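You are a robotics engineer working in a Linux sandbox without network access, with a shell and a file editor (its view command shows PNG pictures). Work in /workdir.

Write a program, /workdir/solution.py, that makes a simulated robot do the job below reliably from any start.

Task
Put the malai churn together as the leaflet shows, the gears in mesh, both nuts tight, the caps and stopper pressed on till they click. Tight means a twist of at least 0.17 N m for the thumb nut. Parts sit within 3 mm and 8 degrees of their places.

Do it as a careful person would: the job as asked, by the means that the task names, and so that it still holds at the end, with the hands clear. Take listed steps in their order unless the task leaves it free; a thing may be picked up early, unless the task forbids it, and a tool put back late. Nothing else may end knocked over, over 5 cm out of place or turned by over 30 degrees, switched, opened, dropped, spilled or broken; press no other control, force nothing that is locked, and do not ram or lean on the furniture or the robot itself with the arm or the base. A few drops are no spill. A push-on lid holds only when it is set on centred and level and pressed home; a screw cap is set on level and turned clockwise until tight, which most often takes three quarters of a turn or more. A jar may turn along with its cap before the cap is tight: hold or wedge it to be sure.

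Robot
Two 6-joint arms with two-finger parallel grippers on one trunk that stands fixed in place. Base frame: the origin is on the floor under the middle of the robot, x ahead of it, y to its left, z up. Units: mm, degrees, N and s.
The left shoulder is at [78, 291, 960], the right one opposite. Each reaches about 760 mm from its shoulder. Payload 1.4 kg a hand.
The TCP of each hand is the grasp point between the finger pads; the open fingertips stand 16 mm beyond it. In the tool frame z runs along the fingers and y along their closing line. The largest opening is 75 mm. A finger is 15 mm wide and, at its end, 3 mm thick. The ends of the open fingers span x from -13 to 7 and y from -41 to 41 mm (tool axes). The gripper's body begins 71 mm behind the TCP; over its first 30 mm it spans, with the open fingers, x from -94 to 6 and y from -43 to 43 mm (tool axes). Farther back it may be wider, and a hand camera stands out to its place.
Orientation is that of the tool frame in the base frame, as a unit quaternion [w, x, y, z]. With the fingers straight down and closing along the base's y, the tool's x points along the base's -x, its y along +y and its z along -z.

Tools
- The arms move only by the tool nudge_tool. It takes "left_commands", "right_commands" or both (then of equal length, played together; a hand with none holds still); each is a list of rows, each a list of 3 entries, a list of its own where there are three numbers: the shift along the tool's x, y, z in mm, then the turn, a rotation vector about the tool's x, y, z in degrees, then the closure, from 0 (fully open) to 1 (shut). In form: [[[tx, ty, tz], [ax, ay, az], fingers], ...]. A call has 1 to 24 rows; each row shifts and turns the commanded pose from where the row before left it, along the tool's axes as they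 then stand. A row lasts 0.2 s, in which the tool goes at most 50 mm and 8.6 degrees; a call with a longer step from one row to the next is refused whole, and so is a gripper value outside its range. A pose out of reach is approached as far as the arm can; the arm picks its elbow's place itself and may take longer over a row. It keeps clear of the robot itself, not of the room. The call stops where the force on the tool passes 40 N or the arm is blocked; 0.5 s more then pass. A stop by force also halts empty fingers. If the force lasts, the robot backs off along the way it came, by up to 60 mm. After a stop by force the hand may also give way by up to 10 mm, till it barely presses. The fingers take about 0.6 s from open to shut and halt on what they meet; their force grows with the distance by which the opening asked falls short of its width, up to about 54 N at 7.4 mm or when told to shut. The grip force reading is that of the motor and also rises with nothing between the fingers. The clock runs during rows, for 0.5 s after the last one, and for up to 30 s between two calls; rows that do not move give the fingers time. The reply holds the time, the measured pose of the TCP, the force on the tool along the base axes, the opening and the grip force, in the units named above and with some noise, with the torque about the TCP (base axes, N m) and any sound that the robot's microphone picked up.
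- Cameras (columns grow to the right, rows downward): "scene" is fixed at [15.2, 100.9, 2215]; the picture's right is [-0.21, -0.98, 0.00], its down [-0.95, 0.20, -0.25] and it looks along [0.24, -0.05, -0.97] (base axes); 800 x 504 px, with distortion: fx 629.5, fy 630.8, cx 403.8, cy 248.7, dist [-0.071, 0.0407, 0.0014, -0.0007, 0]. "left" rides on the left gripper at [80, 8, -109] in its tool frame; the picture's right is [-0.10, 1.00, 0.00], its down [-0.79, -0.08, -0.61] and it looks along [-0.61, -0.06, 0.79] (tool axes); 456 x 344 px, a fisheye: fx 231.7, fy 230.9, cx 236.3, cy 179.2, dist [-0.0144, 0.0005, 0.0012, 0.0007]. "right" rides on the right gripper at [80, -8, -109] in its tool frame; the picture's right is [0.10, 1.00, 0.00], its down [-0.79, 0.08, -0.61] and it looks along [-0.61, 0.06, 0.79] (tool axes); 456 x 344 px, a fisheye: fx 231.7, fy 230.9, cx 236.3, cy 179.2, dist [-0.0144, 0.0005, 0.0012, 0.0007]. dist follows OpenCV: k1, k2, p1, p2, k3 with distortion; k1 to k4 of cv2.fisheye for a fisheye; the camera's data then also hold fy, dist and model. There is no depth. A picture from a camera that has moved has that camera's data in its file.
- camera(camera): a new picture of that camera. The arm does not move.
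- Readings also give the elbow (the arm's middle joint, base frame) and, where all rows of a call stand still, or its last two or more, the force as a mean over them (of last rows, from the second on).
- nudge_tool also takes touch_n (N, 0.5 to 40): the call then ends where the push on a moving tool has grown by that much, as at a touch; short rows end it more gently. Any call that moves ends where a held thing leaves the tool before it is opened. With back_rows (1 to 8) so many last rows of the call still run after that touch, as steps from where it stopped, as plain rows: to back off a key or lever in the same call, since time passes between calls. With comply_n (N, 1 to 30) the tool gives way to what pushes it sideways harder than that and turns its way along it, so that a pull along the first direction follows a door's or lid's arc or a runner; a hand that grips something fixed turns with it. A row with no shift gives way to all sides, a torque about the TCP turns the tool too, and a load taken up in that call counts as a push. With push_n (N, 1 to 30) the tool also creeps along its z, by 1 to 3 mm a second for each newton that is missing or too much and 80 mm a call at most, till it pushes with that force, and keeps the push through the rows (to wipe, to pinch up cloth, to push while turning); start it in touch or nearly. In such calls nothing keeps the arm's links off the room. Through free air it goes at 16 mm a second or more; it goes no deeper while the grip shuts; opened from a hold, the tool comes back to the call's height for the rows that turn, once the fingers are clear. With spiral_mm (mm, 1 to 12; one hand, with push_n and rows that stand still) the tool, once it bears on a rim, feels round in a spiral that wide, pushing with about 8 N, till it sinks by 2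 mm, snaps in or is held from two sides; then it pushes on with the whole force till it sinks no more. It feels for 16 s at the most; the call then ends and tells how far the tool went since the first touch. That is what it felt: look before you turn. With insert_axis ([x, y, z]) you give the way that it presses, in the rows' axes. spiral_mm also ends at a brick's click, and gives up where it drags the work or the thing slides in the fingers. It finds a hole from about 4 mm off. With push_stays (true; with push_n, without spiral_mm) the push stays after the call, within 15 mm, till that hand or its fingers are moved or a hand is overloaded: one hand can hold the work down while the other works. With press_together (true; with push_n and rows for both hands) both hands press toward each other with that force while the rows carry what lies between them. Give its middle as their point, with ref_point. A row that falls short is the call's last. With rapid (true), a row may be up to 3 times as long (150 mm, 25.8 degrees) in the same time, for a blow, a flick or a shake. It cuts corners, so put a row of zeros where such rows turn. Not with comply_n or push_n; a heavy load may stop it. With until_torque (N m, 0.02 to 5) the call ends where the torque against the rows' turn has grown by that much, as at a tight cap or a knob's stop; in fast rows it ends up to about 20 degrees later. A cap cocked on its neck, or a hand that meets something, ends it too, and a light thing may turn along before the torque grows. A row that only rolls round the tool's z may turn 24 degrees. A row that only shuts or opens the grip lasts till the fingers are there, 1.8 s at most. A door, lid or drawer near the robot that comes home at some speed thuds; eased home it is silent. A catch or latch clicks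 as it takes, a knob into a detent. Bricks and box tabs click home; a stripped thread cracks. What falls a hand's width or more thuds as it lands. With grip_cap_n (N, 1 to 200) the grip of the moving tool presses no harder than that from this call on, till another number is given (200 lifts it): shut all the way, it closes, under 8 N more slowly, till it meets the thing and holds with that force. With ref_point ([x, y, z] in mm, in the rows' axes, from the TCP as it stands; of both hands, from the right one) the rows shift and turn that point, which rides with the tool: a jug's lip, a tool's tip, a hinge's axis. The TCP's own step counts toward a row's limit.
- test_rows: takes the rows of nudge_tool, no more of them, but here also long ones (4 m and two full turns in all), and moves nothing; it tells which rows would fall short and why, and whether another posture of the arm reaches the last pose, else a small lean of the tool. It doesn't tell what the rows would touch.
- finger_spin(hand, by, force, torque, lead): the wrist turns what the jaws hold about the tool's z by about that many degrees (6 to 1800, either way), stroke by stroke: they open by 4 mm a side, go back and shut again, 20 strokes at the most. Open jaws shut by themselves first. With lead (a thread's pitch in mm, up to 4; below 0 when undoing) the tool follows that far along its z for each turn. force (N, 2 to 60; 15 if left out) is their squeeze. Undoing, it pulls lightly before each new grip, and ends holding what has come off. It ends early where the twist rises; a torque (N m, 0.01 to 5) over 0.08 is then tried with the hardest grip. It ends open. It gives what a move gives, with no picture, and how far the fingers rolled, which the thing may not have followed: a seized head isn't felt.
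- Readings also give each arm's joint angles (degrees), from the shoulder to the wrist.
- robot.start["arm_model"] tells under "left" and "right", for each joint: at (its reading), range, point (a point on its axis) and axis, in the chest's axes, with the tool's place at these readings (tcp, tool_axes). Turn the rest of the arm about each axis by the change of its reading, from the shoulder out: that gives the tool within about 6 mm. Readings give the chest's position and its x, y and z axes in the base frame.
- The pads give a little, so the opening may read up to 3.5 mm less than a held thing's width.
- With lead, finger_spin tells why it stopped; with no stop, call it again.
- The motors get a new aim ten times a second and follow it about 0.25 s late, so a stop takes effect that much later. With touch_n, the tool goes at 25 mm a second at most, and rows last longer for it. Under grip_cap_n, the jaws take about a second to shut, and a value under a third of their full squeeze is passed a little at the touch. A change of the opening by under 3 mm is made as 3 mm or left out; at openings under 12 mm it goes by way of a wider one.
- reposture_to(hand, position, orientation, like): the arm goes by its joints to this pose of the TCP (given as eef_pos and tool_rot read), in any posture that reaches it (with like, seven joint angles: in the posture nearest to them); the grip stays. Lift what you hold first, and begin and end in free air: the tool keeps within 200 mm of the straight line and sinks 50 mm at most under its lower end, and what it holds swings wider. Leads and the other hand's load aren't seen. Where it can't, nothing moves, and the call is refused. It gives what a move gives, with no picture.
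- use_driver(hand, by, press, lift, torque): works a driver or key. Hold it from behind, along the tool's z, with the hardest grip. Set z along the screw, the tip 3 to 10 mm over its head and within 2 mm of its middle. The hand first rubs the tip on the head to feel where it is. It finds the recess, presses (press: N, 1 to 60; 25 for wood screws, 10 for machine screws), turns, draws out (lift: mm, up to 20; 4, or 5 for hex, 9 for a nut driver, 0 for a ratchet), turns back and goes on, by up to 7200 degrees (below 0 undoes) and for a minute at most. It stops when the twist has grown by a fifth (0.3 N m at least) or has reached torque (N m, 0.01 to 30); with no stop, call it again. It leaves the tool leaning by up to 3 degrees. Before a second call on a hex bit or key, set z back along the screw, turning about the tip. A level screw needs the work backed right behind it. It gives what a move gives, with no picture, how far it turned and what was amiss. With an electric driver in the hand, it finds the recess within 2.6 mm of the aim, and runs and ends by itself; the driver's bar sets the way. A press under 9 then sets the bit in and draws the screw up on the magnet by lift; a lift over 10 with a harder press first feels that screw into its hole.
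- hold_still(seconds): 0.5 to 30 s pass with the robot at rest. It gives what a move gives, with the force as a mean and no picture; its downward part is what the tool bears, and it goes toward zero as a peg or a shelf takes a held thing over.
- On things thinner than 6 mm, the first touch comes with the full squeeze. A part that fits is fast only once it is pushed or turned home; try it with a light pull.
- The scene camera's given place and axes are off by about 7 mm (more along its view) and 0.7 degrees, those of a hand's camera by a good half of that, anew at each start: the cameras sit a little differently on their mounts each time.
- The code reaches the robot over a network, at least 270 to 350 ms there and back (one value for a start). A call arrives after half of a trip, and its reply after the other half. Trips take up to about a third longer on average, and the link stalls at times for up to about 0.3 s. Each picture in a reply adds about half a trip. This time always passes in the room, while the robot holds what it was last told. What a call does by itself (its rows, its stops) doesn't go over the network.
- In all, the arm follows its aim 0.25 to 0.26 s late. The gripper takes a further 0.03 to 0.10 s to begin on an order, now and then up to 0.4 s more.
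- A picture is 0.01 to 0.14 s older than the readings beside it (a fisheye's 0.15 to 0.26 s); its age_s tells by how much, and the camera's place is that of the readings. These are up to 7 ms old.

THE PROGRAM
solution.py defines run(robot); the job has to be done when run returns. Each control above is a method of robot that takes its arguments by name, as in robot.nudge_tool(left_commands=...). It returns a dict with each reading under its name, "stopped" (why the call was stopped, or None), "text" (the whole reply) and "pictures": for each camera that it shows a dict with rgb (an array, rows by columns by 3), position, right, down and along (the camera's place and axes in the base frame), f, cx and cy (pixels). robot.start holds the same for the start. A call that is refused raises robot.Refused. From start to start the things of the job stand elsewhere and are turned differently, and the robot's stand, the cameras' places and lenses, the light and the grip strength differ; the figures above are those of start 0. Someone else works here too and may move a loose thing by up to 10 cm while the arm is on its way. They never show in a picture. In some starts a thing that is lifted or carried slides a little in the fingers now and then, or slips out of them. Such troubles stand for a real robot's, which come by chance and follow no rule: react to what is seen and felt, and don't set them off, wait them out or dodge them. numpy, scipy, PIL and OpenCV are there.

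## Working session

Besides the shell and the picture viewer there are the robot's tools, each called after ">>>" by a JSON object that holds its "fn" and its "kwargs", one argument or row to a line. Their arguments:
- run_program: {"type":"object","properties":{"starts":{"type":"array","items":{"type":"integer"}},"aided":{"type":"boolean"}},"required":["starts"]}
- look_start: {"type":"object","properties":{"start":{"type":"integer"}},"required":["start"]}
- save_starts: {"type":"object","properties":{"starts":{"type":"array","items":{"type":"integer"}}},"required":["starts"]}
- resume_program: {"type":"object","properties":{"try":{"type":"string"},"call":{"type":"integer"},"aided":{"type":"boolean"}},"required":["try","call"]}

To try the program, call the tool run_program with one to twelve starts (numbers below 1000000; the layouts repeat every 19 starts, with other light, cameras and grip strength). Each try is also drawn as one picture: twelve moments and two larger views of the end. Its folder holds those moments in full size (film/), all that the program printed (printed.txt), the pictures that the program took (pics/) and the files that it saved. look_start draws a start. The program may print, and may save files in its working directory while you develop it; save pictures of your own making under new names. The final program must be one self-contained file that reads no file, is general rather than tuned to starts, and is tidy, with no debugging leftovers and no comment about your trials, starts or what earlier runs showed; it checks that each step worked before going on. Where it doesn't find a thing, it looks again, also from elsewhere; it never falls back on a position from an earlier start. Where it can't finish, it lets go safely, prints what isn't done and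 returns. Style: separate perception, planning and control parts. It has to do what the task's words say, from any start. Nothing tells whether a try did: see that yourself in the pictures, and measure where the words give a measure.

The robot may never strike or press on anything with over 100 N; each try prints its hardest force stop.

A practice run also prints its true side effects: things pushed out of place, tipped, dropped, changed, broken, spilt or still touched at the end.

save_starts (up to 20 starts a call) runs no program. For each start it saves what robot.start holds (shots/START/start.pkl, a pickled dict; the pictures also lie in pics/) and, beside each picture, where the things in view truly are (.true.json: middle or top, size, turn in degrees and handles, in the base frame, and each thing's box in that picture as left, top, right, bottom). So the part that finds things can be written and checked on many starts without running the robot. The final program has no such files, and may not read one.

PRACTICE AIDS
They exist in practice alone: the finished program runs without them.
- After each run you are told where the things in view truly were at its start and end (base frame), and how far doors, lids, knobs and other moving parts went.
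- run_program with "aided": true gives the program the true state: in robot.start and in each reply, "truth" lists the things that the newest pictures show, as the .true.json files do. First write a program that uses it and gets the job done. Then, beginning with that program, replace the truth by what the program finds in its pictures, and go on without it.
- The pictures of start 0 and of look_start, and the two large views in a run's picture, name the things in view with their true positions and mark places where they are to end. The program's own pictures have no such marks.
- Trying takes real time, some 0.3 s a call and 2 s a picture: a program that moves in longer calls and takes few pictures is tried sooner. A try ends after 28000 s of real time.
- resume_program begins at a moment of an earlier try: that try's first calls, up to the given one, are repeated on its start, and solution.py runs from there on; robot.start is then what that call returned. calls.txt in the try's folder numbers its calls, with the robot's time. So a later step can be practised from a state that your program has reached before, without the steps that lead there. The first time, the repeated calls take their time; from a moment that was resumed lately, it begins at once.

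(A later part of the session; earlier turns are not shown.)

```bash
cd /workdir && cat src/d_perception.py src/e_survey.py
```

```text
# ======================================================================================================
# Perception: pictures, and fitting solids to their edges
# ======================================================================================================

LINEAR = np.round((np.arange(256) / 255) ** 2.2 * 65535).astype(np.uint16)
VIEW_SLOP = np.diag(np.array([0.4, 0.4, 0.4, 0.1, 0.1, 0.1]) ** 2)  # how far a camera may be from its modelled pose


def camera_pose(picture):
    axes = np.array([picture["right"], picture["down"], picture["along"]]).T
    return pose(picture["position"], Rotation.from_matrix(axes).as_matrix())


def sample(image, uv):
    flat = uv.reshape(len(uv), -1, 2).astype(np.float32)
    values = cv2.remap(image, flat, None, cv2.INTER_LINEAR, borderMode=cv2.BORDER_REPLICATE)
    return values.reshape(uv.shape[:-1] + image.shape[2:]).astype(np.float32)


def fill_hull(mask, uv, value):
    cv2.fillConvexPoly(mask, cv2.convexHull(np.round(uv * 16).astype(np.int32)), value, shift=4)


class View:
    """A picture of a hand camera, with the state of its arm at the time."""

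    def __init__(self, picture, arm, strangers):
        self.rgb = picture["rgb"]
        self.light = cv2.GaussianBlur(LINEAR[self.rgb], (0, 0), 0.6)
        self.focal, self.centre = np.array([picture["f"], picture["fy"]]), np.array([picture["cx"], picture["cy"]])
        self.lens = np.concatenate([np.asarray(picture["dist"], float)[::-1], [1.0]])
        self.arm, self.q, self.width, self.strangers = arm, arm.q.copy(), arm.width, strangers
        self.load = arm.kin.gravity(self.q)
        self.locate()
        self.mask_robot()

    def locate(self):
        self.tool = self.arm.kin.fk(self.q, load=self.load)
        self.T = self.tool @ self.arm.mount

    def mask_robot(self):
        """Leaves valid what is neither the lens's rim, nor the own hand, nor the other arm."""
        valid = np.zeros(self.rgb.shape[:2], np.uint8)
        cv2.circle(valid, tuple(np.rint(self.centre).astype(int).tolist()), 230, 1, -1)
        seen = lambda P: self.pixels(apply(inv(self.arm.mount), P))
        for side in (1, -1):
            rings = [seen([[x, side * (self.width / 2 + y), z] for x in (far, near) for y in (inner, outer)])
                     for z, far, near, inner, outer in FINGER]
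            for a, b in zip(rings, rings[1:]):
                fill_hull(valid, np.vstack([a, b]), 0)
        fill_hull(valid, seen([[x, y, z] for x in (-90, 8) for y in np.linspace(-75, 75, 7) for z in (-64, -130)]), 0)
        X = apply(inv(self.T), self.strangers[:, :3])
        for x, r in zip(X, self.strangers[:, 3] * self.focal[0] / np.linalg.norm(X, axis=1)):
            if x[2] > 0:
                cv2.circle(valid, tuple(np.rint(self.pixels(x)).astype(int).tolist()), int(1.15 * r) + 3, 0, -1)
        self.valid = cv2.erode(valid, np.ones((3, 3), np.uint8), borderValue=0, borderType=cv2.BORDER_CONSTANT)

    def pixels(self, X):
        r = np.maximum(np.hypot(X[..., 0], X[..., 1]), 1e-9)
        t = np.arctan2(r, X[..., 2])
        return X[..., :2] * (t * np.polyval(self.lens, t * t) / r)[..., None] * self.focal + self.centre

    def project(self, P):
        return self.pixels(apply(inv(self.T), P))

    def rays(self, uv):
        e = (np.asarray(uv, float) - self.centre) / self.focal
        t = bent = np.maximum(np.linalg.norm(e, axis=-1, keepdims=True), 1e-9)
        for _ in range(3):
            t = bent / np.polyval(self.lens, t * t)
        return np.concatenate([e / bent * np.sin(t), np.cos(t)], -1) @ self.T[:3, :3].T

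    def on_level(self, uv, z):
        d = self.rays(uv)
        return self.T[:3, 3] + d * (z - self.T[2, 3]) / np.minimum(d[..., 2:], -1e-3)

    def shows(self, uv):
        ij = np.rint(uv).astype(int)
        return self.valid[ij[..., 1].clip(0, len(self.valid) - 1), ij[..., 0].clip(0, self.valid.shape[1] - 1)] > 0


class Edges:
    """Points on a model's edges, as a camera at pose T sees them."""

    def __init__(self, view, T, points, tangents, outward, lengths):
        self.view, self.points = view, points
        X = apply(inv(T), points)
        self.uv = view.pixels(X)
        flow = (view.pixels(X[:, None] + 0.01 * T[:3, :3]) - self.uv[:, None]) / 0.01
        along = np.einsum("nij,ni->nj", flow, tangents)
        normals = unit(along)[:, ::-1] * [1, -1]
        gain = np.einsum("nij,nj->ni", flow, normals)
        sign = np.where((gain * outward).sum(1) < 0, -1.0, 1.0)[:, None]
        self.normals, self.gain = normals * sign, gain * sign
        self.shares = np.minimum(np.linalg.norm(along, axis=1) * lengths / 2.5, 1.0)

    def seek(self, reach, tint=None, masked=True):
        """Finds the picture's edge beside each point. A tint (0 to 1) tells which pixels look like the model."""
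        steps = np.arange(-reach - 1, reach + 1.01, 0.5)
        grid = self.uv[:, None] + steps[:, None] * self.normals[:, None]
        beside = self.normals[:, None, ::-1] * [1, -1]
        profile = sum(sample(self.view.light if tint is None else tint, grid + k * beside) for k in (-1, 0, 1)) / 3
        if tint is None:
            level = profile.mean((1, 2))[:, None] / 65535 + 0.01
            slope = np.linalg.norm(profile[:, 2:] - profile[:, :-2], axis=2) / 565 / level ** 0.55
        else:
            slope = np.maximum(profile[:, :-2] - profile[:, 2:], 0) * 150
        peak = (slope[:, 1:-1] >= slope[:, :-2]) & (slope[:, 1:-1] > slope[:, 2:])
        if masked:
            peak &= self.view.shows(grid[:, 2:-2])
        steps, height = steps[2:-2], slope[:, 1:-1]
        k = np.argmax(peak * height / (height + 15) * np.exp(-0.5 * (steps / (0.6 * reach)) ** 2), axis=1)
        i = np.arange(len(k))
        a, b, c = slope[i, k], slope[i, k + 1], slope[i, k + 2]
        self.strengths = peak[i, k] * b * b / (b * b + 10 ** 2)
        self.offsets = peak[i, k] * (steps[k] + 0.25 * (a - c) / np.minimum(a - 2 * b + c, -1e-6))
        scale = reach / 4
        self.weights = self.shares * self.strengths / (1 + (self.offsets / scale) ** 2) / max(scale, 0.5) ** 2
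        return self

    def equations(self, origin):
        """Normal equations for shifting the model and turning it about the origin."""
        A = np.c_[self.gain, np.radians(np.cross(self.points - origin, self.gain))]
        return (A.T * self.weights) @ A, (A.T * self.weights) @ self.offsets

    def support(self):
        """How much of the edges' length the picture bears out, and their whole length."""
        return np.array([self.shares @ (self.strengths * np.exp(-0.5 * (self.offsets / 0.7) ** 2)), self.shares.sum()])


def edges_of(body, view, others=(), outline_only=False):
    """The edges of a body that a view shows, or None."""
    solid, eye, R = body.solid, view.T[:3, 3], body.T[:3, :3]
    i, occluding = solid.visible(apply(inv(body.T), eye))
    i = i[occluding] if outline_only else i
    i = i[view.shows(view.project(apply(body.T, solid.points[i])))]
    for other in others:
        into = inv(other.T)
        P, seen_from = apply(into @ body.T, solid.points[i]), apply(into, eye)
        i = i[~other.solid.hides(P + 1.8 * unit(seen_from - P), seen_from)]
    if len(i) < 4:
        return None
    edges = Edges(view, view.T, apply(body.T, solid.points[i]), solid.tangents[i] @ R.T, solid.outward[i] @ R.T,
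                  solid.lengths[i])
    edges.index = i
    return edges


def loosened(H, b, slop):
    """Normal equations of a view, given that its camera's pose has the covariance slop."""
    M = np.linalg.inv(np.eye(6) + H @ slop)
    return M @ H, M @ b


def information(spread, R=None):
    """The weight of a guess of a pose that is off by spread (shifts, then turns) along the axes of R."""
    axes = np.kron(np.eye(2), np.eye(3) if R is None else R)
    return axes @ np.diag(1 / np.square(np.asarray(spread, float))) @ axes.T


def fit(body, views, weight, others=(), reaches=(4, 3, 2, 2), guess=None, tint=None):
    """Moves a body onto its edges in the views, held to the guess by weight. Returns the share borne out."""
    guess = body.T if guess is None else guess
    for reach in reaches:
        H, b, support = weight.copy(), -weight @ difference(body.T, guess), np.array([0.0, 3.0])
        coarse = tint is not None and reach > 3
        for view in views:
            edges = edges_of(body, view, others, coarse)
            if edges is not None:
                edges.seek(reach, tint(view) if coarse else None)
                Hv, bv = loosened(*edges.equations(body.T[:3, 3]), VIEW_SLOP)
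                H, b, support = H + Hv, b + bv, support + edges.support()
        body.T = nudged(body.T, np.linalg.solve(H, b))
    return support[0] / support[1]


# ======================================================================================================
# Perception: where the cameras sit and where the arms truly are
# ======================================================================================================

def finger_outline(width):
    """The fingers' outline as the hand's own camera sees it: points, tangents, outward directions, lengths."""
    z, far, near, inner, outer = FINGER[:8].T
    corners = np.vstack([np.c_[far, inner, z][6::-1], [[near[0], inner[0], z[0]]], np.c_[near, outer, z]])
    sides = np.diff(corners, axis=0)
    count = np.ceil(np.linalg.norm(sides, axis=1) / 1.2).astype(int)
    points = np.vstack([c + s * (np.arange(n)[:, None] + 0.5) / n for c, s, n in zip(corners, sides, count)])
    points = points + [0, width / 2, 0]
    tangents = np.repeat(unit(sides), count, axis=0)
    outward = np.cross(tangents, points - [80, 0, -109])
    both = lambda v: np.vstack([v, v * [1, -1, 1]])
    return both(points), both(tangents), both(outward), np.full(2 * len(points), 1.2)


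def find_mount(views, given):
    """The camera's pose on its hand, from pictures of the fingers at several openings, and the share borne out."""
    weight, mount = information([3.3, 2.3, 4.3, 0.25, 0.2, 0.15]), given
    darks = [np.clip((0.09 - v.light.max(2) / np.float32(65535)) / 0.06, 0, 1) for v in views]
    for reach in (28, 22, 16, 12, 8, 5, 3, 3, 2, 2, 2):
        H, b, support = weight.copy(), -weight @ difference(mount, given), np.zeros(2)
        for view, dark in zip(views, darks):
            edges = Edges(view, mount, *finger_outline(view.width)).seek(reach, dark if reach > 3 else None, False)
            Hv, bv = edges.equations(mount[:3, 3])
            H, b, support = H + Hv, b - bv, support + edges.support()
        mount = nudged(mount, np.linalg.solve(H, b))
    return mount, support[0] / support[1]


def calibrate(arms, views, landmarks, others, reaches):
    """Adjusts the arms' errors and the landmarks' places on the table till all views agree."""
    n, level = len(Kinematics.USUAL_ERRORS), [0, 1, 5]
    first = {arm: k * n for k, arm in enumerate(arms)}
    base = n * len(arms)
    weight = block_diag(*[arm.kin.weight for arm in arms], np.eye(3 * len(landmarks)) / 50 ** 2)
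    slopes = {view: -view.arm.kin.slopes(view.q, np.eye(4)) for view in views}
    woods = {view: woodness(view) for view in views} if reaches[0] > 3 else {}
    for reach in reaches:
        H, support = weight.copy(), np.array([0.0, 1.0])
        b = -weight[:, :base] @ np.concatenate([arm.kin.errors - Kinematics.USUAL_ERRORS for arm in arms])
        for view, (k, mark) in itertools.product(views, enumerate(landmarks)):
            edges = edges_of(mark, view, [o for o in others if o is not mark], reach > 3)
            if edges is None:
                continue
            origin = view.tool[:3, 3]
            edges.seek(reach, woods[view] if reach > 3 else None)
            Hv, bv = loosened(*edges.equations(origin), VIEW_SLOP * max(1.0, reach / 3) ** 2)
            J = np.zeros((6, len(weight)))
            J[:, first[view.arm]:first[view.arm] + n] = slopes[view]
            J[level, base + 3 * k + np.arange(3)] = 1
            J[:3, base + 3 * k + 2] = np.radians(np.cross(EZ, origin - mark.T[:3, 3]))
            H, b, support = H + J.T @ Hv @ J, b + J.T @ bv, support + edges.support()
        x = np.linalg.solve(H, b)
        for arm in arms:
            arm.kin.errors = arm.kin.errors + x[first[arm]:first[arm] + n]
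        for mark, (dx, dy, turn) in zip(landmarks, x[base:].reshape(-1, 3)):
            mark.T = nudged(mark.T, np.array([dx, dy, 0, 0, 0, turn]))
        for view in views:
            view.locate()
    return support[0] / support[1]


def woodness(view):
    r, g, b = cv2.split(cv2.GaussianBlur(view.rgb.astype(np.float32), (0, 0), 1.0))
    return np.clip(((r - b) / (r + g + b + 30) - 0.05) / 0.1, 0, 1)




# ======================================================================================================
# Perception: the table from above
# ======================================================================================================

class Plan:
    """A level grid, seen from above: rows run along x, columns along y."""

    def __init__(self, low, high, cell):
        self.low, self.cell = np.array(low, float), cell
        self.xy = np.stack(np.meshgrid(*(np.arange(a, b, cell) for a, b in zip(low, high)), indexing="ij"), -1)

    def drape(self, view, z, image):
        """An image of the view laid out on the level z, and where it is valid."""
        uv = view.project(np.dstack([self.xy, np.full(self.xy.shape[:2], z)]))
        return sample(image, uv), view.shows(uv)

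    def mosaic(self, views, z, image_of):
        """The views' mean on the level z, and the number of views behind each cell."""
        total, count = 0.0, 0.0
        for view in views:
            image, valid = self.drape(view, z, image_of(view))
            total, count = total + image * valid.reshape(valid.shape + (1,) * (image.ndim - 2)), count + valid
        return (total.T / np.maximum(count, 1).T).T, count

    def kernel(self, outline, yaw, half):
        """A mask, half cells to each side, of an outline turned by yaw."""
        corners = outline @ rot(EZ * yaw)[:2, :2].T / self.cell + half
        return cv2.fillPoly(np.zeros((2 * half + 1,) * 2, np.uint8), [np.rint(corners[:, ::-1] * 16).astype(np.int32)], 1,
                            shift=4).astype(np.float32)

    def peak(self, score):
        at = np.unravel_index(np.argmax(score), score.shape)
        return self.xy[at], score[at]


TOP = Plan((100, -760), (900, 760), 5.0)


def find_board(views, side):
    """The wooden board on that side of the robot (1 left, -1 right), and how clearly it stands out."""
    wood, count = TOP.mosaic(views, BOARD_TOP, woodness)
    known = (count > 0).astype(np.float32)
    mean = lambda k: cv2.filter2D(wood.astype(np.float32) * known, -1, k) / (cv2.filter2D(known, -1, k) + 0.1 * k.sum())
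    best = []
    for yaw in range(-40, 41, 4):
        inside = TOP.kernel(rectangle(-140, 140, -125, 125), yaw, 48)
        around = TOP.kernel(rectangle(-165, 165, -150, 150), yaw, 48) - inside
        best.append((*TOP.peak((mean(inside) - mean(around)) * (side * TOP.xy[..., 1] > 60)), yaw))
    xy, score, yaw = max(best, key=lambda b: b[1])
    return Body("board", BOARD, upright([*xy, TABLE], yaw)), score
```

```bash
cd /workdir && cat src/f_planning.py src/g_control.py
```

```text
# ======================================================================================================
# Planning: free ways and places to look from
# ======================================================================================================

ROOMY = 30.0  # clearances are not told apart beyond this


def gap_between(a, b):
    return (cdist(a[:, :3], b[:, :3]) - a[:, 3:] - b[:, 3]).min()


class World:
    """Everything that is known to stand in the robot's way."""

    def __init__(self):
        self.bodies = [Body("slab", SLAB, pose())]
        self.wall = -490.0  # till the table's right edge has been seen, the arm keeps within the robot's own width

    def clearance(self, balls, ignore=()):
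        gap = min(ROOMY, (balls[:, 2] - balls[:, 3]).min() - TABLE, (balls[:, 1] - balls[:, 3]).min() - self.wall - 10)
        for body in self.bodies:
            if body not in ignore:
                near = np.linalg.norm(balls[:, :3] - body.middle, axis=1) - balls[:, 3] < body.solid.radius + gap
                if near.any():
                    gap = min(gap, (body.distance(balls[near, :3]) - balls[near, 3]).min())
        return gap


class Planner:
    """Plans for one arm, with the other arm standing where it is. A load is (body, its pose in the tool frame)."""

    def __init__(self, world, arm, width=None, load=None, ignore=()):
        self.world, self.arm, self.kin = world, arm, arm.kin
        self.hand = hand_balls(arm.width if width is None else width)
        self.hand[self.hand[:, 2] < -30, 3] += 3.0
        self.ignore = list(ignore)
        self.cargo = np.zeros((0, 4))
        if load is not None:
            body, grip = load
            points = apply(grip, body.solid.points[::len(body.solid.points) // 120 + 1])
            self.cargo = np.c_[points, np.zeros(len(points))]
            self.ignore.append(body)
        strangers = arm.rig.other(arm).balls()
        self.strangers = strangers[(strangers[:, 3] > 6) | (np.arange(len(strangers)) % 4 == 0)]

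    def clearance(self, q, laden=True):
        T = self.kin.fk(q)
        hand = np.vstack([carried(T, self.hand)] + [carried(T, self.cargo)] * laden)
        upper, fore = self.kin.link_balls(q)
        balls = np.vstack([hand, fore])
        return min(self.world.clearance(balls, self.ignore), gap_between(balls, self.strangers) - 8.0,
                   gap_between(hand, upper) + 8.0)

    def straight(self, A, B, step=15.0):
        """Postures along a straight line of the tool, or None."""
        x = difference(B, A)
        count = math.ceil(max(np.linalg.norm(x[:3]) / step, np.linalg.norm(x[3:]) / 5, 1))
        leg = [self.kin.ik(nudged(A, x * k / count), 0.0) for k in range(1, count + 1)]
        return None if any(q is None for q in leg) else leg

    def sweep(self, a, b):
        """Postures between two postures."""
        count = math.ceil(max(np.abs(b - a)[:3].max() / 2.5, np.abs(b - a).max() / 7, 1))
        return [a + (b - a) * k / count for k in range(1, count + 1)]

    def raised(self, q, height):
        """A leg from the posture up to a height; it draws the hand in where that is out of reach."""
        T = self.kin.fk(q)
        if height < T[2, 3] + 5:
            return []
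        inward = unit((self.kin.foot - T[:3, 3]) * [1, 1, 0])
        for pull in (0, 20, -20, 45, -45, 80, 130):
            leg = self.straight(T, shifted(T, inward * pull + EZ * (height - T[2, 3])))
            if leg:
                return leg
        return None

    def route(self, goal, margin=15.0):
        """Legs that bring the arm to the goal posture by the lowest free way, or None."""
        start = self.arm.q
        ends = [min(margin, self.clearance(q)) - 2.0 for q in (start, goal)]
        free = lambda leg, gap: all(self.clearance(q) >= gap for q in leg[::-1])
        low = min(self.kin.fk(q)[2, 3] for q in (start, goal))
        for height in low + np.array([0, 25, 50, 80, 110, 140, 180, 230, 290]):
            up, down = self.raised(start, height), self.raised(goal, height)
            if up is None or down is None:
                continue
            across = self.sweep((up or [start])[-1], (down or [goal])[-1])
            short = np.abs(across[-1] - start).max() < 8
            if free(across, min(ends) if short else margin - 2.0) and free(up, ends[0]) and free(down, ends[1]):
                return [leg for leg in (up, across, down[-2::-1] + [goal] if down else []) if leg]
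        return None

    def viewpoint(self, target, bearing, slope=32.0, distances=(140, 165, 200, 250), gap=22.0):
        """A posture from which the camera sees the target, looking along the bearing and slope degrees off plumb."""
        outward = heading(target - self.kin.foot)
        for distance, swerve in itertools.product(distances, (0, 20, -20)):
            ray = rot(EZ * (bearing + swerve)) @ rot(-EY * slope) @ -EZ
            for lean, turn in itertools.product((slope - 12, slope - 24, slope - 2), (0, 0.35, 0.7)):
                yaw = bearing + swerve + turn * wrap(outward - bearing - swerve)
                R = rot(EZ * yaw) @ rot(-EY * lean) @ DOWN
                q = self.kin.ik(pose(target - ray * distance - R @ self.arm.mount[:3, 3], R))
                if q is not None and self.clearance(q) >= gap:
                    return q
        return None


# ======================================================================================================
# Control
# ======================================================================================================

class Trouble(Exception):
    """A step did not go as planned; the job looks again and tries anew."""


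class Friction:
    """Learns by how many degrees each joint's aim must lead it to make it move, up or down, under a given load."""

    USUAL = np.array([[0.43, 0, 0, 0], [0.34, 0.15, -0.03, 0], [0.86, 0.04, 0.02, -0.28], [1.1, 0.27, -0.08, 0],
                      [0.99, 0.38, -0.19, 0], [0.9, 0, 0, 0]])

    def __init__(self):
        self.terms = self.USUAL.copy()
        self.doubt = np.tile(np.diag(np.array([0.12, 0.015, 0.015, 0.1]) ** 2), (6, 1, 1))

    @staticmethod
    def features(way, load):
        return np.c_[way, way * np.abs(load), load, np.ones(6)]

    def lead(self, way, load):
        """The way is 1 or -1 for a joint that is to move, and 0 for one that is to rest without strain."""
        return (self.terms * self.features(way, load)).sum(1)

    def learn(self, way, load, lead):
        misses = np.clip(lead - self.lead(way, load), -0.5, 0.5)
        for j, f in enumerate(self.features(way, load)):
            if way[j]:
                self.doubt[j, 3, 3] += 0.02 ** 2
                gain = self.doubt[j] @ f / (f @ self.doubt[j] @ f + 0.17 ** 2)
                self.terms[j] += gain * misses[j]
                self.doubt[j] -= np.outer(gain, f @ self.doubt[j])


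def row_count(A, B, shift=45.0, turn=8.0):
    x = difference(B, A)
    return max(np.linalg.norm(x[:3]) / shift, np.linalg.norm(x[3:]) / turn)


class Arm:
    """One arm: its joints as read (q), its joints as last told (aim), and ways to move it in spite of friction."""

    def __init__(self, rig, hand, start):
        self.rig, self.hand = rig, hand
        self.kin = Kinematics(start["arm_model"][hand], np.round(start["chest position"], -1))
        self.friction = Friction()
        self.read(start)
        self.aim, self.closure = self.reading.copy(), 0.0
        self.q = self.reading.copy()
        self.mount = inv(self.kin.nominal(self.reading)) @ camera_pose(start["pictures"][hand])

    # --- readings ---

    def read(self, reply):
        """Takes the joint angles, made finer by the tool's pose, which is given with more digits."""
        q = np.array(reply[self.hand + "_joint angles"])[REAL_JOINTS]
        T = pose(reply[self.hand + "_eef_pos"], Rotation.from_quat(np.roll(reply[self.hand + "_tool_rot"], -1)).as_matrix())
        weights = 1 / np.array([0.06, 0.06, 0.06, 0.05, 0.05, 0.05])
        A = np.vstack([self.kin.jacobian(q) * weights[:, None], np.eye(6) / 0.035])
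        misfit = np.concatenate([difference(T, self.kin.nominal(q)) * weights, np.zeros(6)])
        self.reading = q + np.linalg.lstsq(A, misfit, rcond=None)[0]
        self.width = reply[self.hand + "_width"]
        self.force = np.array(reply.get(self.hand + "_mean force", reply[self.hand + "_ft_force"]))

    def settle_reading(self):
        """The motors run ahead of the links by their backlash and wind-up."""
        strain = self.aim - self.reading
        self.q = self.reading - np.array([0, 0.06, 0.04, 0.12, 0.16, 0.1]) * strain
        self.q[0] -= 0.18 * math.tanh(strain[0] / 0.12)

    @property
    def T(self):
        return self.kin.fk(self.q)

    def balls(self):
        return np.vstack([carried(self.T, hand_balls(self.width)), *self.kin.link_balls(self.q)])

    # --- moves ---

    def send(self, aims, **options):
        """Plays the aims, one a row."""
        rows, ends, last = [], [], self.aim
        for aim in aims:
            count = max(1, math.ceil(row_count(self.kin.nominal(last), self.kin.nominal(aim), 48.0, 8.3)))
            ends += [last + (aim - last) * k / count for k in range(1, count + 1)]
            last = aim
        poses = [self.kin.nominal(q) for q in [self.aim] + ends]
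        for A, B in zip(poses, poses[1:]):
            step = inv(A) @ B
            rows.append([step[:3, 3].tolist(), rotvec(step[:3, :3]).tolist(), self.closure])
        for k in range(0, len(rows), 24):
            self.aim = ends[k:k + 24][-1]
            reply = self.rig.call("nudge_tool", **{self.hand + "_commands": rows[k:k + 24]}, **options)
            if reply["stopped"] or "out of reach" in reply["text"]:
                self.regain()
                raise Trouble(f"the {self.hand} arm fell short: {reply['stopped'] or 'out of reach'}")
        return reply

    def regain(self):
        """After a call that ended early the aim is not known; this sets it anew."""
        self.aim = self.reading.copy()
        self.settle_reading()

    def follow(self, *legs, pace=1.0):
        """Moves along each leg (a list of postures), easing in and out; pace is a share of the top speed."""
        aims, way, last = [], np.zeros(6), self.q
        for leg in legs:
            leg = np.array([last, *leg])
            poses = [self.kin.nominal(q) for q in leg]
            marks = np.cumsum([0] + [row_count(A, B, 40 * pace, 7.2 * pace) + 1e-6 for A, B in zip(poses, poses[1:])])
            count = math.ceil(marks[-1] + min(4.0, 1.5 + 2 * math.sqrt(marks[-1])))
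            speeds = np.minimum(np.minimum(np.arange(1, count + 1) / 2, (np.arange(count, 0, -1) / 4) ** 1.5), 1)
            stops = np.cumsum(speeds) / speeds.sum() * marks[-1]
            if aims and len(aims) + count > 22:
                self.send(aims)
                aims = []
            for q in np.array([np.interp(stops, marks, column) for column in leg.T]).T:
                way = np.clip(way + 10 * (q - last), -1, 1)
                load = self.kin.gravity(q)
                aims.append(q + self.friction.lead(way, load) + np.array([0.18, 0.07, 0.04, 0.13, 0.17, 0.08]) * way)
                last = q
        self.send(aims + aims[-1:])
        moved = np.abs(leg[-1] - leg[len(leg) // 2 - 1]) > 1.5
        self.friction.learn(way * (np.abs(way) == 1) * moved, load, self.aim - self.reading)

    def open_to(self, width):
        self.closure = float(np.clip(1 - width / OPEN, 0, 1))
        self.send([self.aim])

    def look(self):
        picture = self.rig.call("camera", camera=self.hand)["pictures"][self.hand]
        return View(picture, self, self.rig.other(self).balls())


class Rig:
    """The robot: both arms, kept up to date from each reply."""

    def __init__(self, robot):
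        self.robot = robot
        self.arms = [Arm(self, hand, robot.start) for hand in HANDS]

    def other(self, arm):
        return self.arms[1 - self.arms.index(arm)]

    def call(self, name, **arguments):
        reply = getattr(self.robot, name)(**arguments)
        if name != "camera":
            for arm in self.arms:
                arm.read(reply)
                arm.settle_reading()
        return reply
```

```bash
cd /workdir && cat dev/m1.py dev/harness.py dev/off.py dev/shapes.py
```

```text
SURVEY = [(300, 310, 965, 0, -8), (370, 330, 960, 40, 5), (300, 320, 965, 90, -5), (400, 300, 960, -25, 15), (330, 170, 965, -20, -6),
          (400, 130, 965, -85, 5), (270, 90, 975, -50, 10), (290, 250, 965, -100, -12)]
PARK = (260, 335, 1000, 10, 0)
def station(arm, x, y, z, yaw, lean):
    s = 1 if arm.hand == 'left' else -1
    return arm.kin.ik(pose([x, s * y, z], rot(EZ * s * yaw) @ rot(-EY * lean) @ DOWN))
def run(robot):
    rig = Rig(robot); world = World()
    for arm in rig.arms: arm.follow([station(arm, *PARK)])
    for arm in rig.arms:
        TAG[0] = 'mount'; vs = []
        arm.follow([station(arm, 330, 300, 960, 0, 10)])
        for w in (20, 48, 75): arm.open_to(w); vs.append(arm.look())
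        arm.mount, sc = find_mount(vs, arm.mount); log('mount', sc)
        TAG[0] = 'survey'
        for st in SURVEY:
            q = station(arm, *st)
            if q is None: log('no', st); continue
            arm.follow([q]); arm.look(); log(st, arm.q - q, Planner(world, arm).clearance(q))
        arm.follow([station(arm, *PARK)])
    tr = [t for t in robot.start['truth'] if 'board' not in t['name'] and 'leaf' not in t['name']]
    for t in tr:
        world.bodies.append(Body(t['name'], Solid(prism(0, t['foot_top_z'][1] - 740, circle(max(t['size'][:2]) / 2 if 'pot' not in t['name'] else 70)), spacing=10, cell=1), pose(t['centre'][:2] + [740])))
    pot = [t for t in tr if 'pot' in t['name']][0]
    world.wall = pot['centre'][1] - 605
    for dy in (-100, 100): world.bodies.append(Body('leaf', LEAFLET, upright([pot['centre'][0] + 180, pot['centre'][1] + dy, 740], 0)))
    for arm in rig.arms:
        s = 1 if arm.hand == 'left' else -1
        mine = [t for t in tr if s * (t['centre'][1] - pot['centre'][1]) >= 0]
        for db in (-65, 0, 65):
            todo = list(mine)
            while todo:
                t = min(todo, key=lambda t: np.linalg.norm(np.array(t['centre']) - arm.T[:3, 3])); todo.remove(t)
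                c = np.array(t['centre']); pl = Planner(world, arm); big = max(t['size']) > 100
                q = pl.viewpoint(c, heading(c - arm.kin.foot) + db, gap=27, **(dict(distances=(190, 230, 270)) if big else {}))
                legs = q is not None and pl.route(q, 25)
                if not legs: log('cannot', t['name'], db, q is None); continue
                TAG[0] = (t['name'], tr.index(t)); arm.follow(*legs); arm.look(); log(t['name'], arm.q - q)
        arm.follow(*Planner(world, arm).route(station(arm, *PARK), 25))
# ---- dev harness ----
import pickle, time, traceback, os, sys
np.set_printoptions(precision=2, suppress=True, linewidth=170)
CALLS, LOOKS, NOTES, TAG = [], [], [], [None]
LOGF = open('log.txt', 'w')
def log(*a):
    print(f'[{len(CALLS)} {time.process_time():.0f}s]', *a, file=LOGF, flush=True)
class Logged:
    def __init__(s, robot): s.robot = robot; s.start = robot.start; s.Refused = robot.Refused; s.truth = {}; s.note(robot.start)
    def note(s, r):
        seen = {}
        for t in r.get('truth') or []: seen.setdefault(t['name'], []).append(t)
        s.truth.update(seen)
    def __getattr__(s, name):
        def f(**kw):
            r = getattr(s.robot, name)(**kw); s.note(r)
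            k = {a: b for a, b in r.items() if a != 'pictures'}
            k['pictures'] = {c: {a: b for a, b in p.items() if a != 'rgb'} for c, p in (r.get('pictures') or {}).items()}
            CALLS.append((name, kw, k)); return r
        return f
_look = Arm.look
def look(self):
    v = _look(self); v.call = len(CALLS)
    LOOKS.append(dict(call=len(CALLS), hand=self.hand, q=v.q, width=v.width, strangers=v.strangers, tag=TAG[0], errors=self.kin.errors.copy(), mount=self.mount.copy(), strain=self.aim - self.reading))
    return v
Arm.look = look
_learn = Friction.learn
def learn(self, way, load, lead):
    NOTES.append(('friction', id(self), way.copy(), load.copy(), lead.copy(), self.lead(way, load))); _learn(self, way, load, lead)
Friction.learn = learn
_run = run
def run(robot):
    lg = Logged(robot)
    try: _run(lg)
    except Exception: log(traceback.format_exc()); print(traceback.format_exc()[-400:])
    finally:
        st = {a: b for a, b in robot.start.items() if a != 'pictures'}
        st['pictures'] = {c: {a: b for a, b in p.items() if a != 'rgb'} for c, p in (robot.start.get('pictures') or {}).items()}
        pickle.dump(dict(start=st, calls=CALLS, looks=LOOKS, notes=NOTES), open('log.pkl', 'wb'))
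"""offline loader: exec src, give fake arms and views from a logged run"""
import glob, pickle, sys, os, time, json
for f in sorted(glob.glob('/workdir/src/*.py')): exec(compile(open(f).read(), f, 'exec'))
np.set_printoptions(precision=2, suppress=True, linewidth=190)
class FakeRobot:
    def __init__(s, start): s.start = start
def load_run(path):
    path = glob.glob(f'/workdir/runs/{path}*')[0] if not os.path.isdir(path) else path
    L = pickle.load(open(path + '/log.pkl', 'rb')); L['path'] = path
    files = sorted((f for f in glob.glob(path + '/pics/*.png') if not f.split('/')[-1].startswith('000')), key=lambda f: int(f.split('/')[-1].split('_')[0]))
    for lk, f in zip(L['looks'][::-1], files[::-1]): lk['file'] = f; assert lk['hand'] in f
    L['rig'] = Rig(FakeRobot(L['start']))
    return L
def view_of(L, lk, keep=False):
    arm = L['rig'].arms[HANDS.index(lk['hand'])]
    pic = dict(L['calls'][lk['call'] - 1][2]['pictures'][lk['hand']])
    pic['rgb'] = cv2.imread(lk['file'])[..., ::-1].copy()
    arm.q, arm.width = lk['q'], lk['width']
    arm.mount = lk['mount']
    if not keep and len(lk['errors']) == 17: arm.kin.errors = lk['errors']
    v = View(pic, arm, lk['strangers']); v.tag, v.call = lk['tag'], lk['call']
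    return v
def sheet(ims, cols, name, scale=1):
    h = max(i.shape[0] for i in ims); w = max(i.shape[1] for i in ims)
    rows = -(-len(ims) // cols); S = np.zeros((rows * h, cols * w, 3), np.uint8)
    for k, i in enumerate(ims): S[k // cols * h:k // cols * h + i.shape[0], k % cols * w:k % cols * w + i.shape[1]] = i
    if scale != 1: S = cv2.resize(S, None, fx=scale, fy=scale, interpolation=cv2.INTER_AREA if scale < 1 else cv2.INTER_CUBIC)
    cv2.imwrite('/workdir/tmp/' + name + '.png', S[..., ::-1])
def zoom(v, centre, half, size=300, bodies=(), others=(), text=None, gain=1.0, extra=()):
    """crop round a 3d point; half in mm"""
    c = v.project(np.array(centre, float)); hp = half * v.focal[0] / np.linalg.norm(centre - v.T[:3, 3]); k = size / 2 / hp
    M = np.array([[k, 0, size / 2 - k * c[0]], [0, k, size / 2 - k * c[1]]])
    im = cv2.warpAffine(v.rgb, M, (size, size), flags=cv2.INTER_CUBIC)
    if gain != 1: im = (255 * (im / 255.) ** (1 / gain)).astype(np.uint8)
    for b in bodies:
        e = edges_of(b, v, [o for o in others if o is not b])
        if e is not None:
            for p in e.uv * k + M[:, 2]: cv2.circle(im, tuple(np.rint(p * 16).astype(int).tolist()), 10, (0, 255, 0), -1, cv2.LINE_AA, 4)
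    for P, col in extra:
        for p in v.project(np.atleast_2d(P)) * k + M[:, 2]: cv2.circle(im, tuple(np.rint(p * 16).astype(int).tolist()), 14, col, -1, cv2.LINE_AA, 4)
    if text: cv2.putText(im, text, (3, 13), cv2.FONT_HERSHEY_SIMPLEX, .42, (255, 0, 255), 1, cv2.LINE_AA)
    return im
def truth_of(L):
    T={}
    for r in [L['start']]+[c[2] for c in L['calls']]:
        seen={}
        for t in r.get('truth') or []: seen.setdefault(t['name'],[]).append(t)
        for k,v in seen.items(): T.setdefault(k,v)
    return T
def overlay(v, bodies, k=2):
    im = cv2.resize(v.rgb, None, fx=k, fy=k, interpolation=cv2.INTER_CUBIC)
    for b in bodies:
        e = edges_of(b, v, [o for o in bodies if o is not b])
        if e is not None:
            for p in (e.uv + .5) * k - .5: cv2.circle(im, tuple(np.rint(p * 16).astype(int).tolist()), 12, (255, 0, 255), -1, cv2.LINE_AA, 4)
    return im
def dataset(pattern='01[2-4]_*', recal=False):
    out=[]
    for path in sorted(glob.glob('/workdir/runs/'+pattern)):
        L=load_run(path); arms=L['rig'].arms
        al=[view_of(L,lk) for lk in L['looks'] if lk['tag']!='mount']; vs=[v for v in al if v.tag=='survey']
        if recal or not os.path.exists(path+'/cal.pkl'):
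            boards=[find_board([v for v in vs if v.arm is arm],side)[0] for arm,side in zip(arms,(1,-1))]
            for views,rs in ((vs,(25,18,12,8,5,3,3,2,2)),(al,(5,3,3,2,2,2))):
                for v in al: v.locate()
                calibrate(arms,views,boards,boards,rs)
            pickle.dump(dict(errors=[a.kin.errors for a in arms],boards=[b.T for b in boards]),open(path+'/cal.pkl','wb'))
        c=pickle.load(open(path+'/cal.pkl','rb'))
        for a,e in zip(arms,c['errors']): a.kin.errors=e.copy()
        for v in al: v.locate()
        L['views']=al; L['boards']=[Body('board',BOARD,t) for t in c['boards']]; L['n']=int(path.split('start')[-1])
        L['parts']=[t for t in L['start']['truth'] if 'board' not in t['name'] and 'leaf' not in t['name']]
        out.append(L)
    return out
def near_views(L, c, dmax=215):
    c=np.array(c,float); vs=[v for v in L['views'] if np.linalg.norm(v.T[:3,3]-c)<dmax and v.shows(v.project(c+np.array([[0,0,0],[12,0,0],[-12,0,0],[0,12,0],[0,-12,0]]))).all()]
    return sorted(vs,key=lambda v:np.linalg.norm(v.T[:3,3]-c))
exec(open('/workdir/dev/off.py').read())
import types
def N(d): return types.SimpleNamespace(**d)
def gear(n,tip,mid,root,a,b,c): return toothed(n,[(-c,root),(-b,mid),(-a,tip),(a,tip),(b,mid),(c,root)])
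SH={
'paddle spacer':(dict(ro=10,ri=5.5,h=8),lambda p:[prism(0,p.h,circle(p.ro),circle(p.ri))]),
'brass bush':(dict(rs=8,zs=6,ro=12,h=14,ri=5.2),lambda p:[prism(0,p.zs,circle(p.rs),circle(p.ri)),prism(p.zs,p.h,circle(p.ro),circle(p.ri))]),
'small gear':(dict(tip=14,mid=11.7,root=9.3,a=.07,b=.2,c=.3,zt=10,rh=9.2,h=18,fl=8.6),lambda p:[prism(0,p.zt,gear(10,p.tip,p.mid,p.root,p.a,p.b,p.c),hexagon(p.fl)),prism(p.zt,p.h,circle(p.rh),hexagon(p.fl))]),
'thrust ring':(dict(ro=11.5,ri=5.2,h=4),lambda p:[prism(0,p.h,circle(p.ro),circle(p.ri))]),
'axle cap':(dict(ro=9,ri=5,zb=11,zc=12.5,rt=6.5,h=15),lambda p:[prism(0,p.zb,circle(p.ro),circle(p.ri)),prism(p.zb,p.zc,circle(p.ro)),prism(p.zc,p.h,circle(p.ro),top=circle(p.rt))]),
'spindle cap':(dict(ro=8,ri=5.2,zb=11,zc=12.5,rt=5.7,h=15),lambda p:[prism(0,p.zb,circle(p.ro),circle(p.ri)),prism(p.zb,p.zc,circle(p.ro)),prism(p.zc,p.h,circle(p.ro),top=circle(p.rt))]),
'filler stopper':(dict(rs=10.5,zs=7,ro=13.5,h=15.5),lambda p:[prism(0,p.zs,circle(p.rs)),prism(p.zs,p.h,circle(p.ro))]),
'thumb nut':(dict(rs=7,zs=4,ro=12.1,h=15,ri=3),lambda p:[prism(0,p.zs,circle(p.rs),circle(p.ri)),prism(p.zs,p.h,circle(p.ro),circle(p.ri))]),
'churn paddle':(dict(ro=11,h=18,L=45,t=2,z0=1,z1=17,fl=8.6),lambda p:[prism(0,p.h,circle(p.ro),hexagon(p.fl)),prism(p.z0,p.z1,rectangle(8,p.L,-p.t,p.t)),prism(p.z0,p.z1,rectangle(-p.L,-8,-p.t,p.t))]),
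'churn lid':(dict(r=59,t=4,reach=86,half=11.5,re=3.5,xe=74,rc=8.3,rf=10.7,yf=33,ya=42,rb=9,zb=10,ra=4,zc=35,rt=3,h=37),lambda p:[prism(0,p.t,eared(p.r,p.reach,p.half,True),circle(p.re,p.xe,n=16),circle(p.re,-p.xe,n=16),circle(p.rc),circle(p.rf,0,-p.yf)),prism(p.t,p.zb,circle(p.rb,0,p.ya)),prism(p.zb,p.zc,circle(p.ra,0,p.ya,n=24)),prism(p.zc,p.h,circle(p.ra,0,p.ya,n=24),top=circle(p.rt,0,p.ya,n=24))]),
'crank gear':(dict(tip=33,mid=30.5,root=28,a=.1,b=.22,c=.32,zt=10,rh=8.5,zh=14,ri=4.5,xh=22,rk=6,zk=39,rt=4,h=42),lambda p:[prism(0,p.zt,gear(26,p.tip,p.mid,p.root,p.a,p.b,p.c),circle(p.ri)),prism(p.zt,p.zh,circle(p.rh),circle(p.ri)),prism(p.zt,p.zk,circle(p.rk,0,p.xh,n=24)),prism(p.zk,p.h,circle(p.rk,0,p.xh,n=24),top=circle(p.rt,0,p.xh,n=24))]),
'churn spindle':(dict(rp=4,z0=19,z1=23,rc=9,fl=8,zc=117,ft=5.5,h=120),lambda p:[prism(0,p.z0,circle(p.rp,n=24)),prism(p.z0,p.z1,circle(p.rc)),prism(p.z1,p.zc,hexagon(p.fl)),prism(p.zc,p.h,hexagon(p.fl),top=hexagon(p.ft))]),
'holder':(dict(r=11,z=19,z0=21,z1=25,rc=9,fl=8,zc=117,ft=5.5,h=120,rp=4),lambda p:[prism(0,p.z,circle(p.r)),prism(p.z,p.z0,circle(p.rp,n=24)),prism(p.z0,p.z1,circle(p.rc)),prism(p.z1,p.zc,hexagon(p.fl)),prism(p.zc,p.h,hexagon(p.fl),top=hexagon(p.ft))]),
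'churn pot':(dict(R=57,zf=4,ro=58.5,ri=55,h=87,zl=83,reach=85,half=11,rs=2.8,xs=74,top=104,rk=11,rb=4.3,zk=26),lambda p:[prism(0,p.zf,circle(p.R,n=72)),prism(p.zf,p.zl,circle(p.R,n=72),circle(min(p.ri,p.R-1.7),n=72)),prism(p.zl,p.h,eared(p.ro,p.reach,p.half),circle(p.ri,n=72)),prism(p.h,p.top,circle(p.rs,p.xs,n=16)),prism(p.h,p.top,circle(p.rs,-p.xs,n=16)),prism(p.zf,p.zk,circle(p.rk),circle(p.rb,n=24))]),
}
PFILE='/workdir/tmp/shapes.json'
P={k:dict(v[0]) for k,v in SH.items()}
if os.path.exists(PFILE):
    for k,v in json.load(open(PFILE)).items(): P[k].update({a:b for a,b in v.items() if a in P[k]})
def solid(name,p=None): return Solid(*SH[name][1](N(p or P[name])),spacing=2.0 if name in('churn pot','churn lid') else 1.2,cell=.4 if name in('churn pot','churn lid') else .25)
def pts(name,p):
    s=Solid.__new__(Solid); s.prisms=SH[name][1](N(p)); s.sample_edges(2.0 if name in('churn pot','churn lid') else 1.2); return s.points
def shape_fit(name,insts,fixed=(),reaches=(3,3,2,2,2,2),sig=1.0):
    """insts: list of dict(body, views, weight, guess, others)"""
    p0=dict(P[name]); keys=[k for k in p0 if k not in fixed]; sg=np.array([.03 if k in 'abc' else sig for k in keys])
    for reach in reaches:
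        p=P[name]; S=solid(name); dP=[]
        for k in keys:
            for eps in (1e-5,-1e-5):
                q=pts(name,{**p,k:p[k]+eps})
                if q.shape==S.points.shape: dP.append((q-S.points)/eps); break
        dP=np.array(dP); m=len(keys); H=np.diag(1/sg**2); b=-H@np.array([p[k]-p0[k] for k in keys]); sup=np.zeros(2); keep=[]
        for I in insts:
            B=I['body']; B.solid=S; R=B.T[:3,:3]
            Hi=np.zeros((6+m,6+m)); bi=np.zeros(6+m); Hi[:6,:6]=I['weight']; bi[:6]=-I['weight']@difference(B.T,I['guess']); si=np.array([0,1.])
            for v in I['views']:
                e=edges_of(B,v,I['others'])
                if e is None: continue
                e.seek(reach); idx=e.index
                A6=np.c_[e.gain,np.radians(np.cross(e.points-B.T[:3,3],e.gain))]
                A=np.c_[A6,np.einsum('kni,ni->nk',dP[:,idx],e.gain@R),A6]
                Hv=(A.T*e.weights)@A; bv=(A.T*e.weights)@e.offsets; Hv[-6:,-6:]+=np.linalg.inv(VIEW_SLOP)
                G=np.linalg.solve(Hv[-6:,-6:],Hv[-6:,:-6]).T
                Hi+=Hv[:-6,:-6]-G@Hv[-6:,:-6]; bi+=bv[:-6]-G@bv[-6:]; si+=e.support()
            I['score']=si[0]/si[1]; sup+=si
            G=np.linalg.solve(Hi[:6,:6],Hi[:6,6:]).T; H+=Hi[6:,6:]-G@Hi[:6,6:]; b+=bi[6:]-G@bi[:6]; keep.append((Hi,bi))
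        x=np.linalg.solve(H,b)
        for k,d in zip(keys,x): p[k]=float(p[k]+d)
        for I,(Hi,bi) in zip(insts,keep): I['body'].T=nudged(I['body'].T,np.linalg.solve(Hi[:6,:6],bi[:6]-Hi[:6,6:]@x))
    sd=np.sqrt(np.diag(np.linalg.inv(H)))
    print(name,len(insts),'support %.2f'%(sup[0]/sup[1]),' '.join(f'{k}={P[name][k]:.2f}'+('?' if s>.3*g else '') for k,s,g in zip(keys,sd,sg)))
    json.dump(P,open(PFILE,'w'))
```

```bash
cd /workdir; ls start0/pics shots shots/4 shots/4/pics runs; python3 - <<'E'
import pickle
s=pickle.load(open('/workdir/shots/4/start.pkl','rb'))
print(s.keys())
import json,glob
for f in glob.glob('/workdir/shots/4/pics/*scene*.true.json'):
    for t in json.load(open(f)) if isinstance(json.load(open(f)),list) else json.load(open(f))['things']: print(t)
E
```

```text
runs:
002_start12
003_start4
004_start12
004_start16
004_start23
004_start4
005_start15
005_start23
005_start4
006_start12
006_start4
007_start12
007_start4
008_start12
008_start4
009_start4
010_start4
011_start0
011_start1
012_start0
012_start1
012_start3
012_start4
013_start10
013_start11
013_start2
013_start5
013_start6
013_start7
013_start8
013_start9

shots:
0
1
10
11
12
13
14
15
16
17
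18
2
3
4
5
6
7
8
9

shots/4:
pics
start.pkl

shots/4/pics:
000_left.json
000_left.png
000_left.true.json
000_right.json
000_right.png
000_right.true.json
000_scene.json
000_scene.png
000_scene.true.json

start0/pics:
000_left.json
000_left.png
000_right.json
000_right.png
000_scene.json
000_scene.png
dict_keys(['stopped', 'text', 'clock', 'left_eef_pos', 'left_tool_rot', 'left_ft_force', 'left_wrist_torque', 'left_width', 'left_finger_force', 'left_joint angles', 'left_elbow', 'right_eef_pos', 'right_tool_rot', 'right_ft_force', 'right_wrist_torque', 'right_width', 'right_finger_force', 'right_joint angles', 'right_elbow', 'chest position', 'chest axes', 'pictures', 'arm_model'])
{'name': 'churn pot', 'centre': [396.0, 43.0, 792.0], 'size': [170.0, 114.0, 104.0], 'yaw': -43.0, 'tilt': 0, 'foot_top_z': [740.0, 844.0], 'box': [375, 226, 450, 315]}
{'name': 'churn spindle', 'centre': [337.0, 266.0, 810.0], 'size': [18.0, 18.0, 120.0], 'yaw': -90.0, 'tilt': 0, 'foot_top_z': [750.0, 870.0], 'box': [269, 296, 288, 323]}
{'name': 'churn paddle', 'centre': [262.0, 431.0, 751.0], 'size': [90.0, 22.0, 18.0], 'yaw': 116.0, 'tilt': 90, 'foot_top_z': [731.0, 770.0], 'box': [166, 351, 211, 384]}
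{'name': 'churn paddle', 'centre': [347.0, 431.0, 759.0], 'size': [90.0, 22.0, 18.0], 'yaw': 88.0, 'tilt': 0, 'foot_top_z': [750.0, 768.0], 'box': [160, 312, 215, 328]}
{'name': 'paddle spacer', 'centre': [422.0, 455.0, 754.0], 'size': [20.0, 20.0, 8.0], 'yaw': 98.0, 'tilt': 0, 'foot_top_z': [750.0, 758.0], 'box': [172, 275, 184, 286]}
{'name': 'churn lid', 'centre': [494.0, 337.0, 769.0], 'size': [172.0, 118.0, 37.0], 'yaw': -90.0, 'tilt': 0, 'foot_top_z': [750.0, 787.0], 'box': [199, 207, 294, 270]}
{'name': 'brass bush', 'centre': [405.0, -334.0, 757.0], 'size': [24.0, 24.0, 14.0], 'yaw': 164.0, 'tilt': 0, 'foot_top_z': [750.0, 764.0], 'box': [616, 255, 631, 270]}
{'name': 'small gear', 'centre': [410.0, -198.0, 759.0], 'size': [27.0, 28.0, 18.0], 'yaw': 94.0, 'tilt': 0, 'foot_top_z': [750.0, 768.0], 'box': [539, 257, 556, 274]}
{'name': 'thrust ring', 'centre': [474.0, -279.0, 752.0], 'size': [23.0, 23.0, 4.0], 'yaw': 29.0, 'tilt': 0, 'foot_top_z': [750.0, 754.0], 'box': [584, 225, 592, 237]}
{'name': 'crank gear', 'centre': [549.0, -227.0, 771.0], 'size': [66.0, 66.0, 42.0], 'yaw': -113.0, 'tilt': 0, 'foot_top_z': [750.0, 792.0], 'box': [533, 172, 563, 212]}
{'name': 'axle cap', 'centre': [263.0, -317.0, 747.0], 'size': [18.0, 18.0, 15.0], 'yaw': -82.0, 'tilt': 0, 'foot_top_z': [740.0, 755.0], 'box': [622, 337, 635, 349]}
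{'name': 'spindle cap', 'centre': [382.0, -257.0, 757.0], 'size': [16.0, 16.0, 15.0], 'yaw': -89.0, 'tilt': 0, 'foot_top_z': [750.0, 765.0], 'box': [578, 273, 589, 284]}
{'name': 'filler stopper', 'centre': [322.0, -334.0, 758.0], 'size': [27.0, 27.0, 16.0], 'yaw': -152.0, 'tilt': 0, 'foot_top_z': [750.0, 766.0], 'box': [625, 298, 642, 315]}
{'name': 'thumb nut', 'centre': [313.0, -215.0, 757.0], 'size': [25.0, 25.0, 15.0], 'yaw': 119.0, 'tilt': 0, 'foot_top_z': [750.0, 765.0], 'box': [559, 309, 575, 324]}
{'name': 'thumb nut', 'centre': [419.0, -291.0, 757.0], 'size': [25.0, 25.0, 15.0], 'yaw': -160.0, 'tilt': 0, 'foot_top_z': [750.0, 765.0], 'box': [591, 249, 607, 265]}
{'name': 'gear board', 'centre': [422.0, -244.0, 745.0], 'size': [250.0, 280.0, 10.0], 'yaw': -89.0, 'tilt': 0, 'foot_top_z': [740.0, 750.0], 'box': [492, 192, 656, 341]}
```

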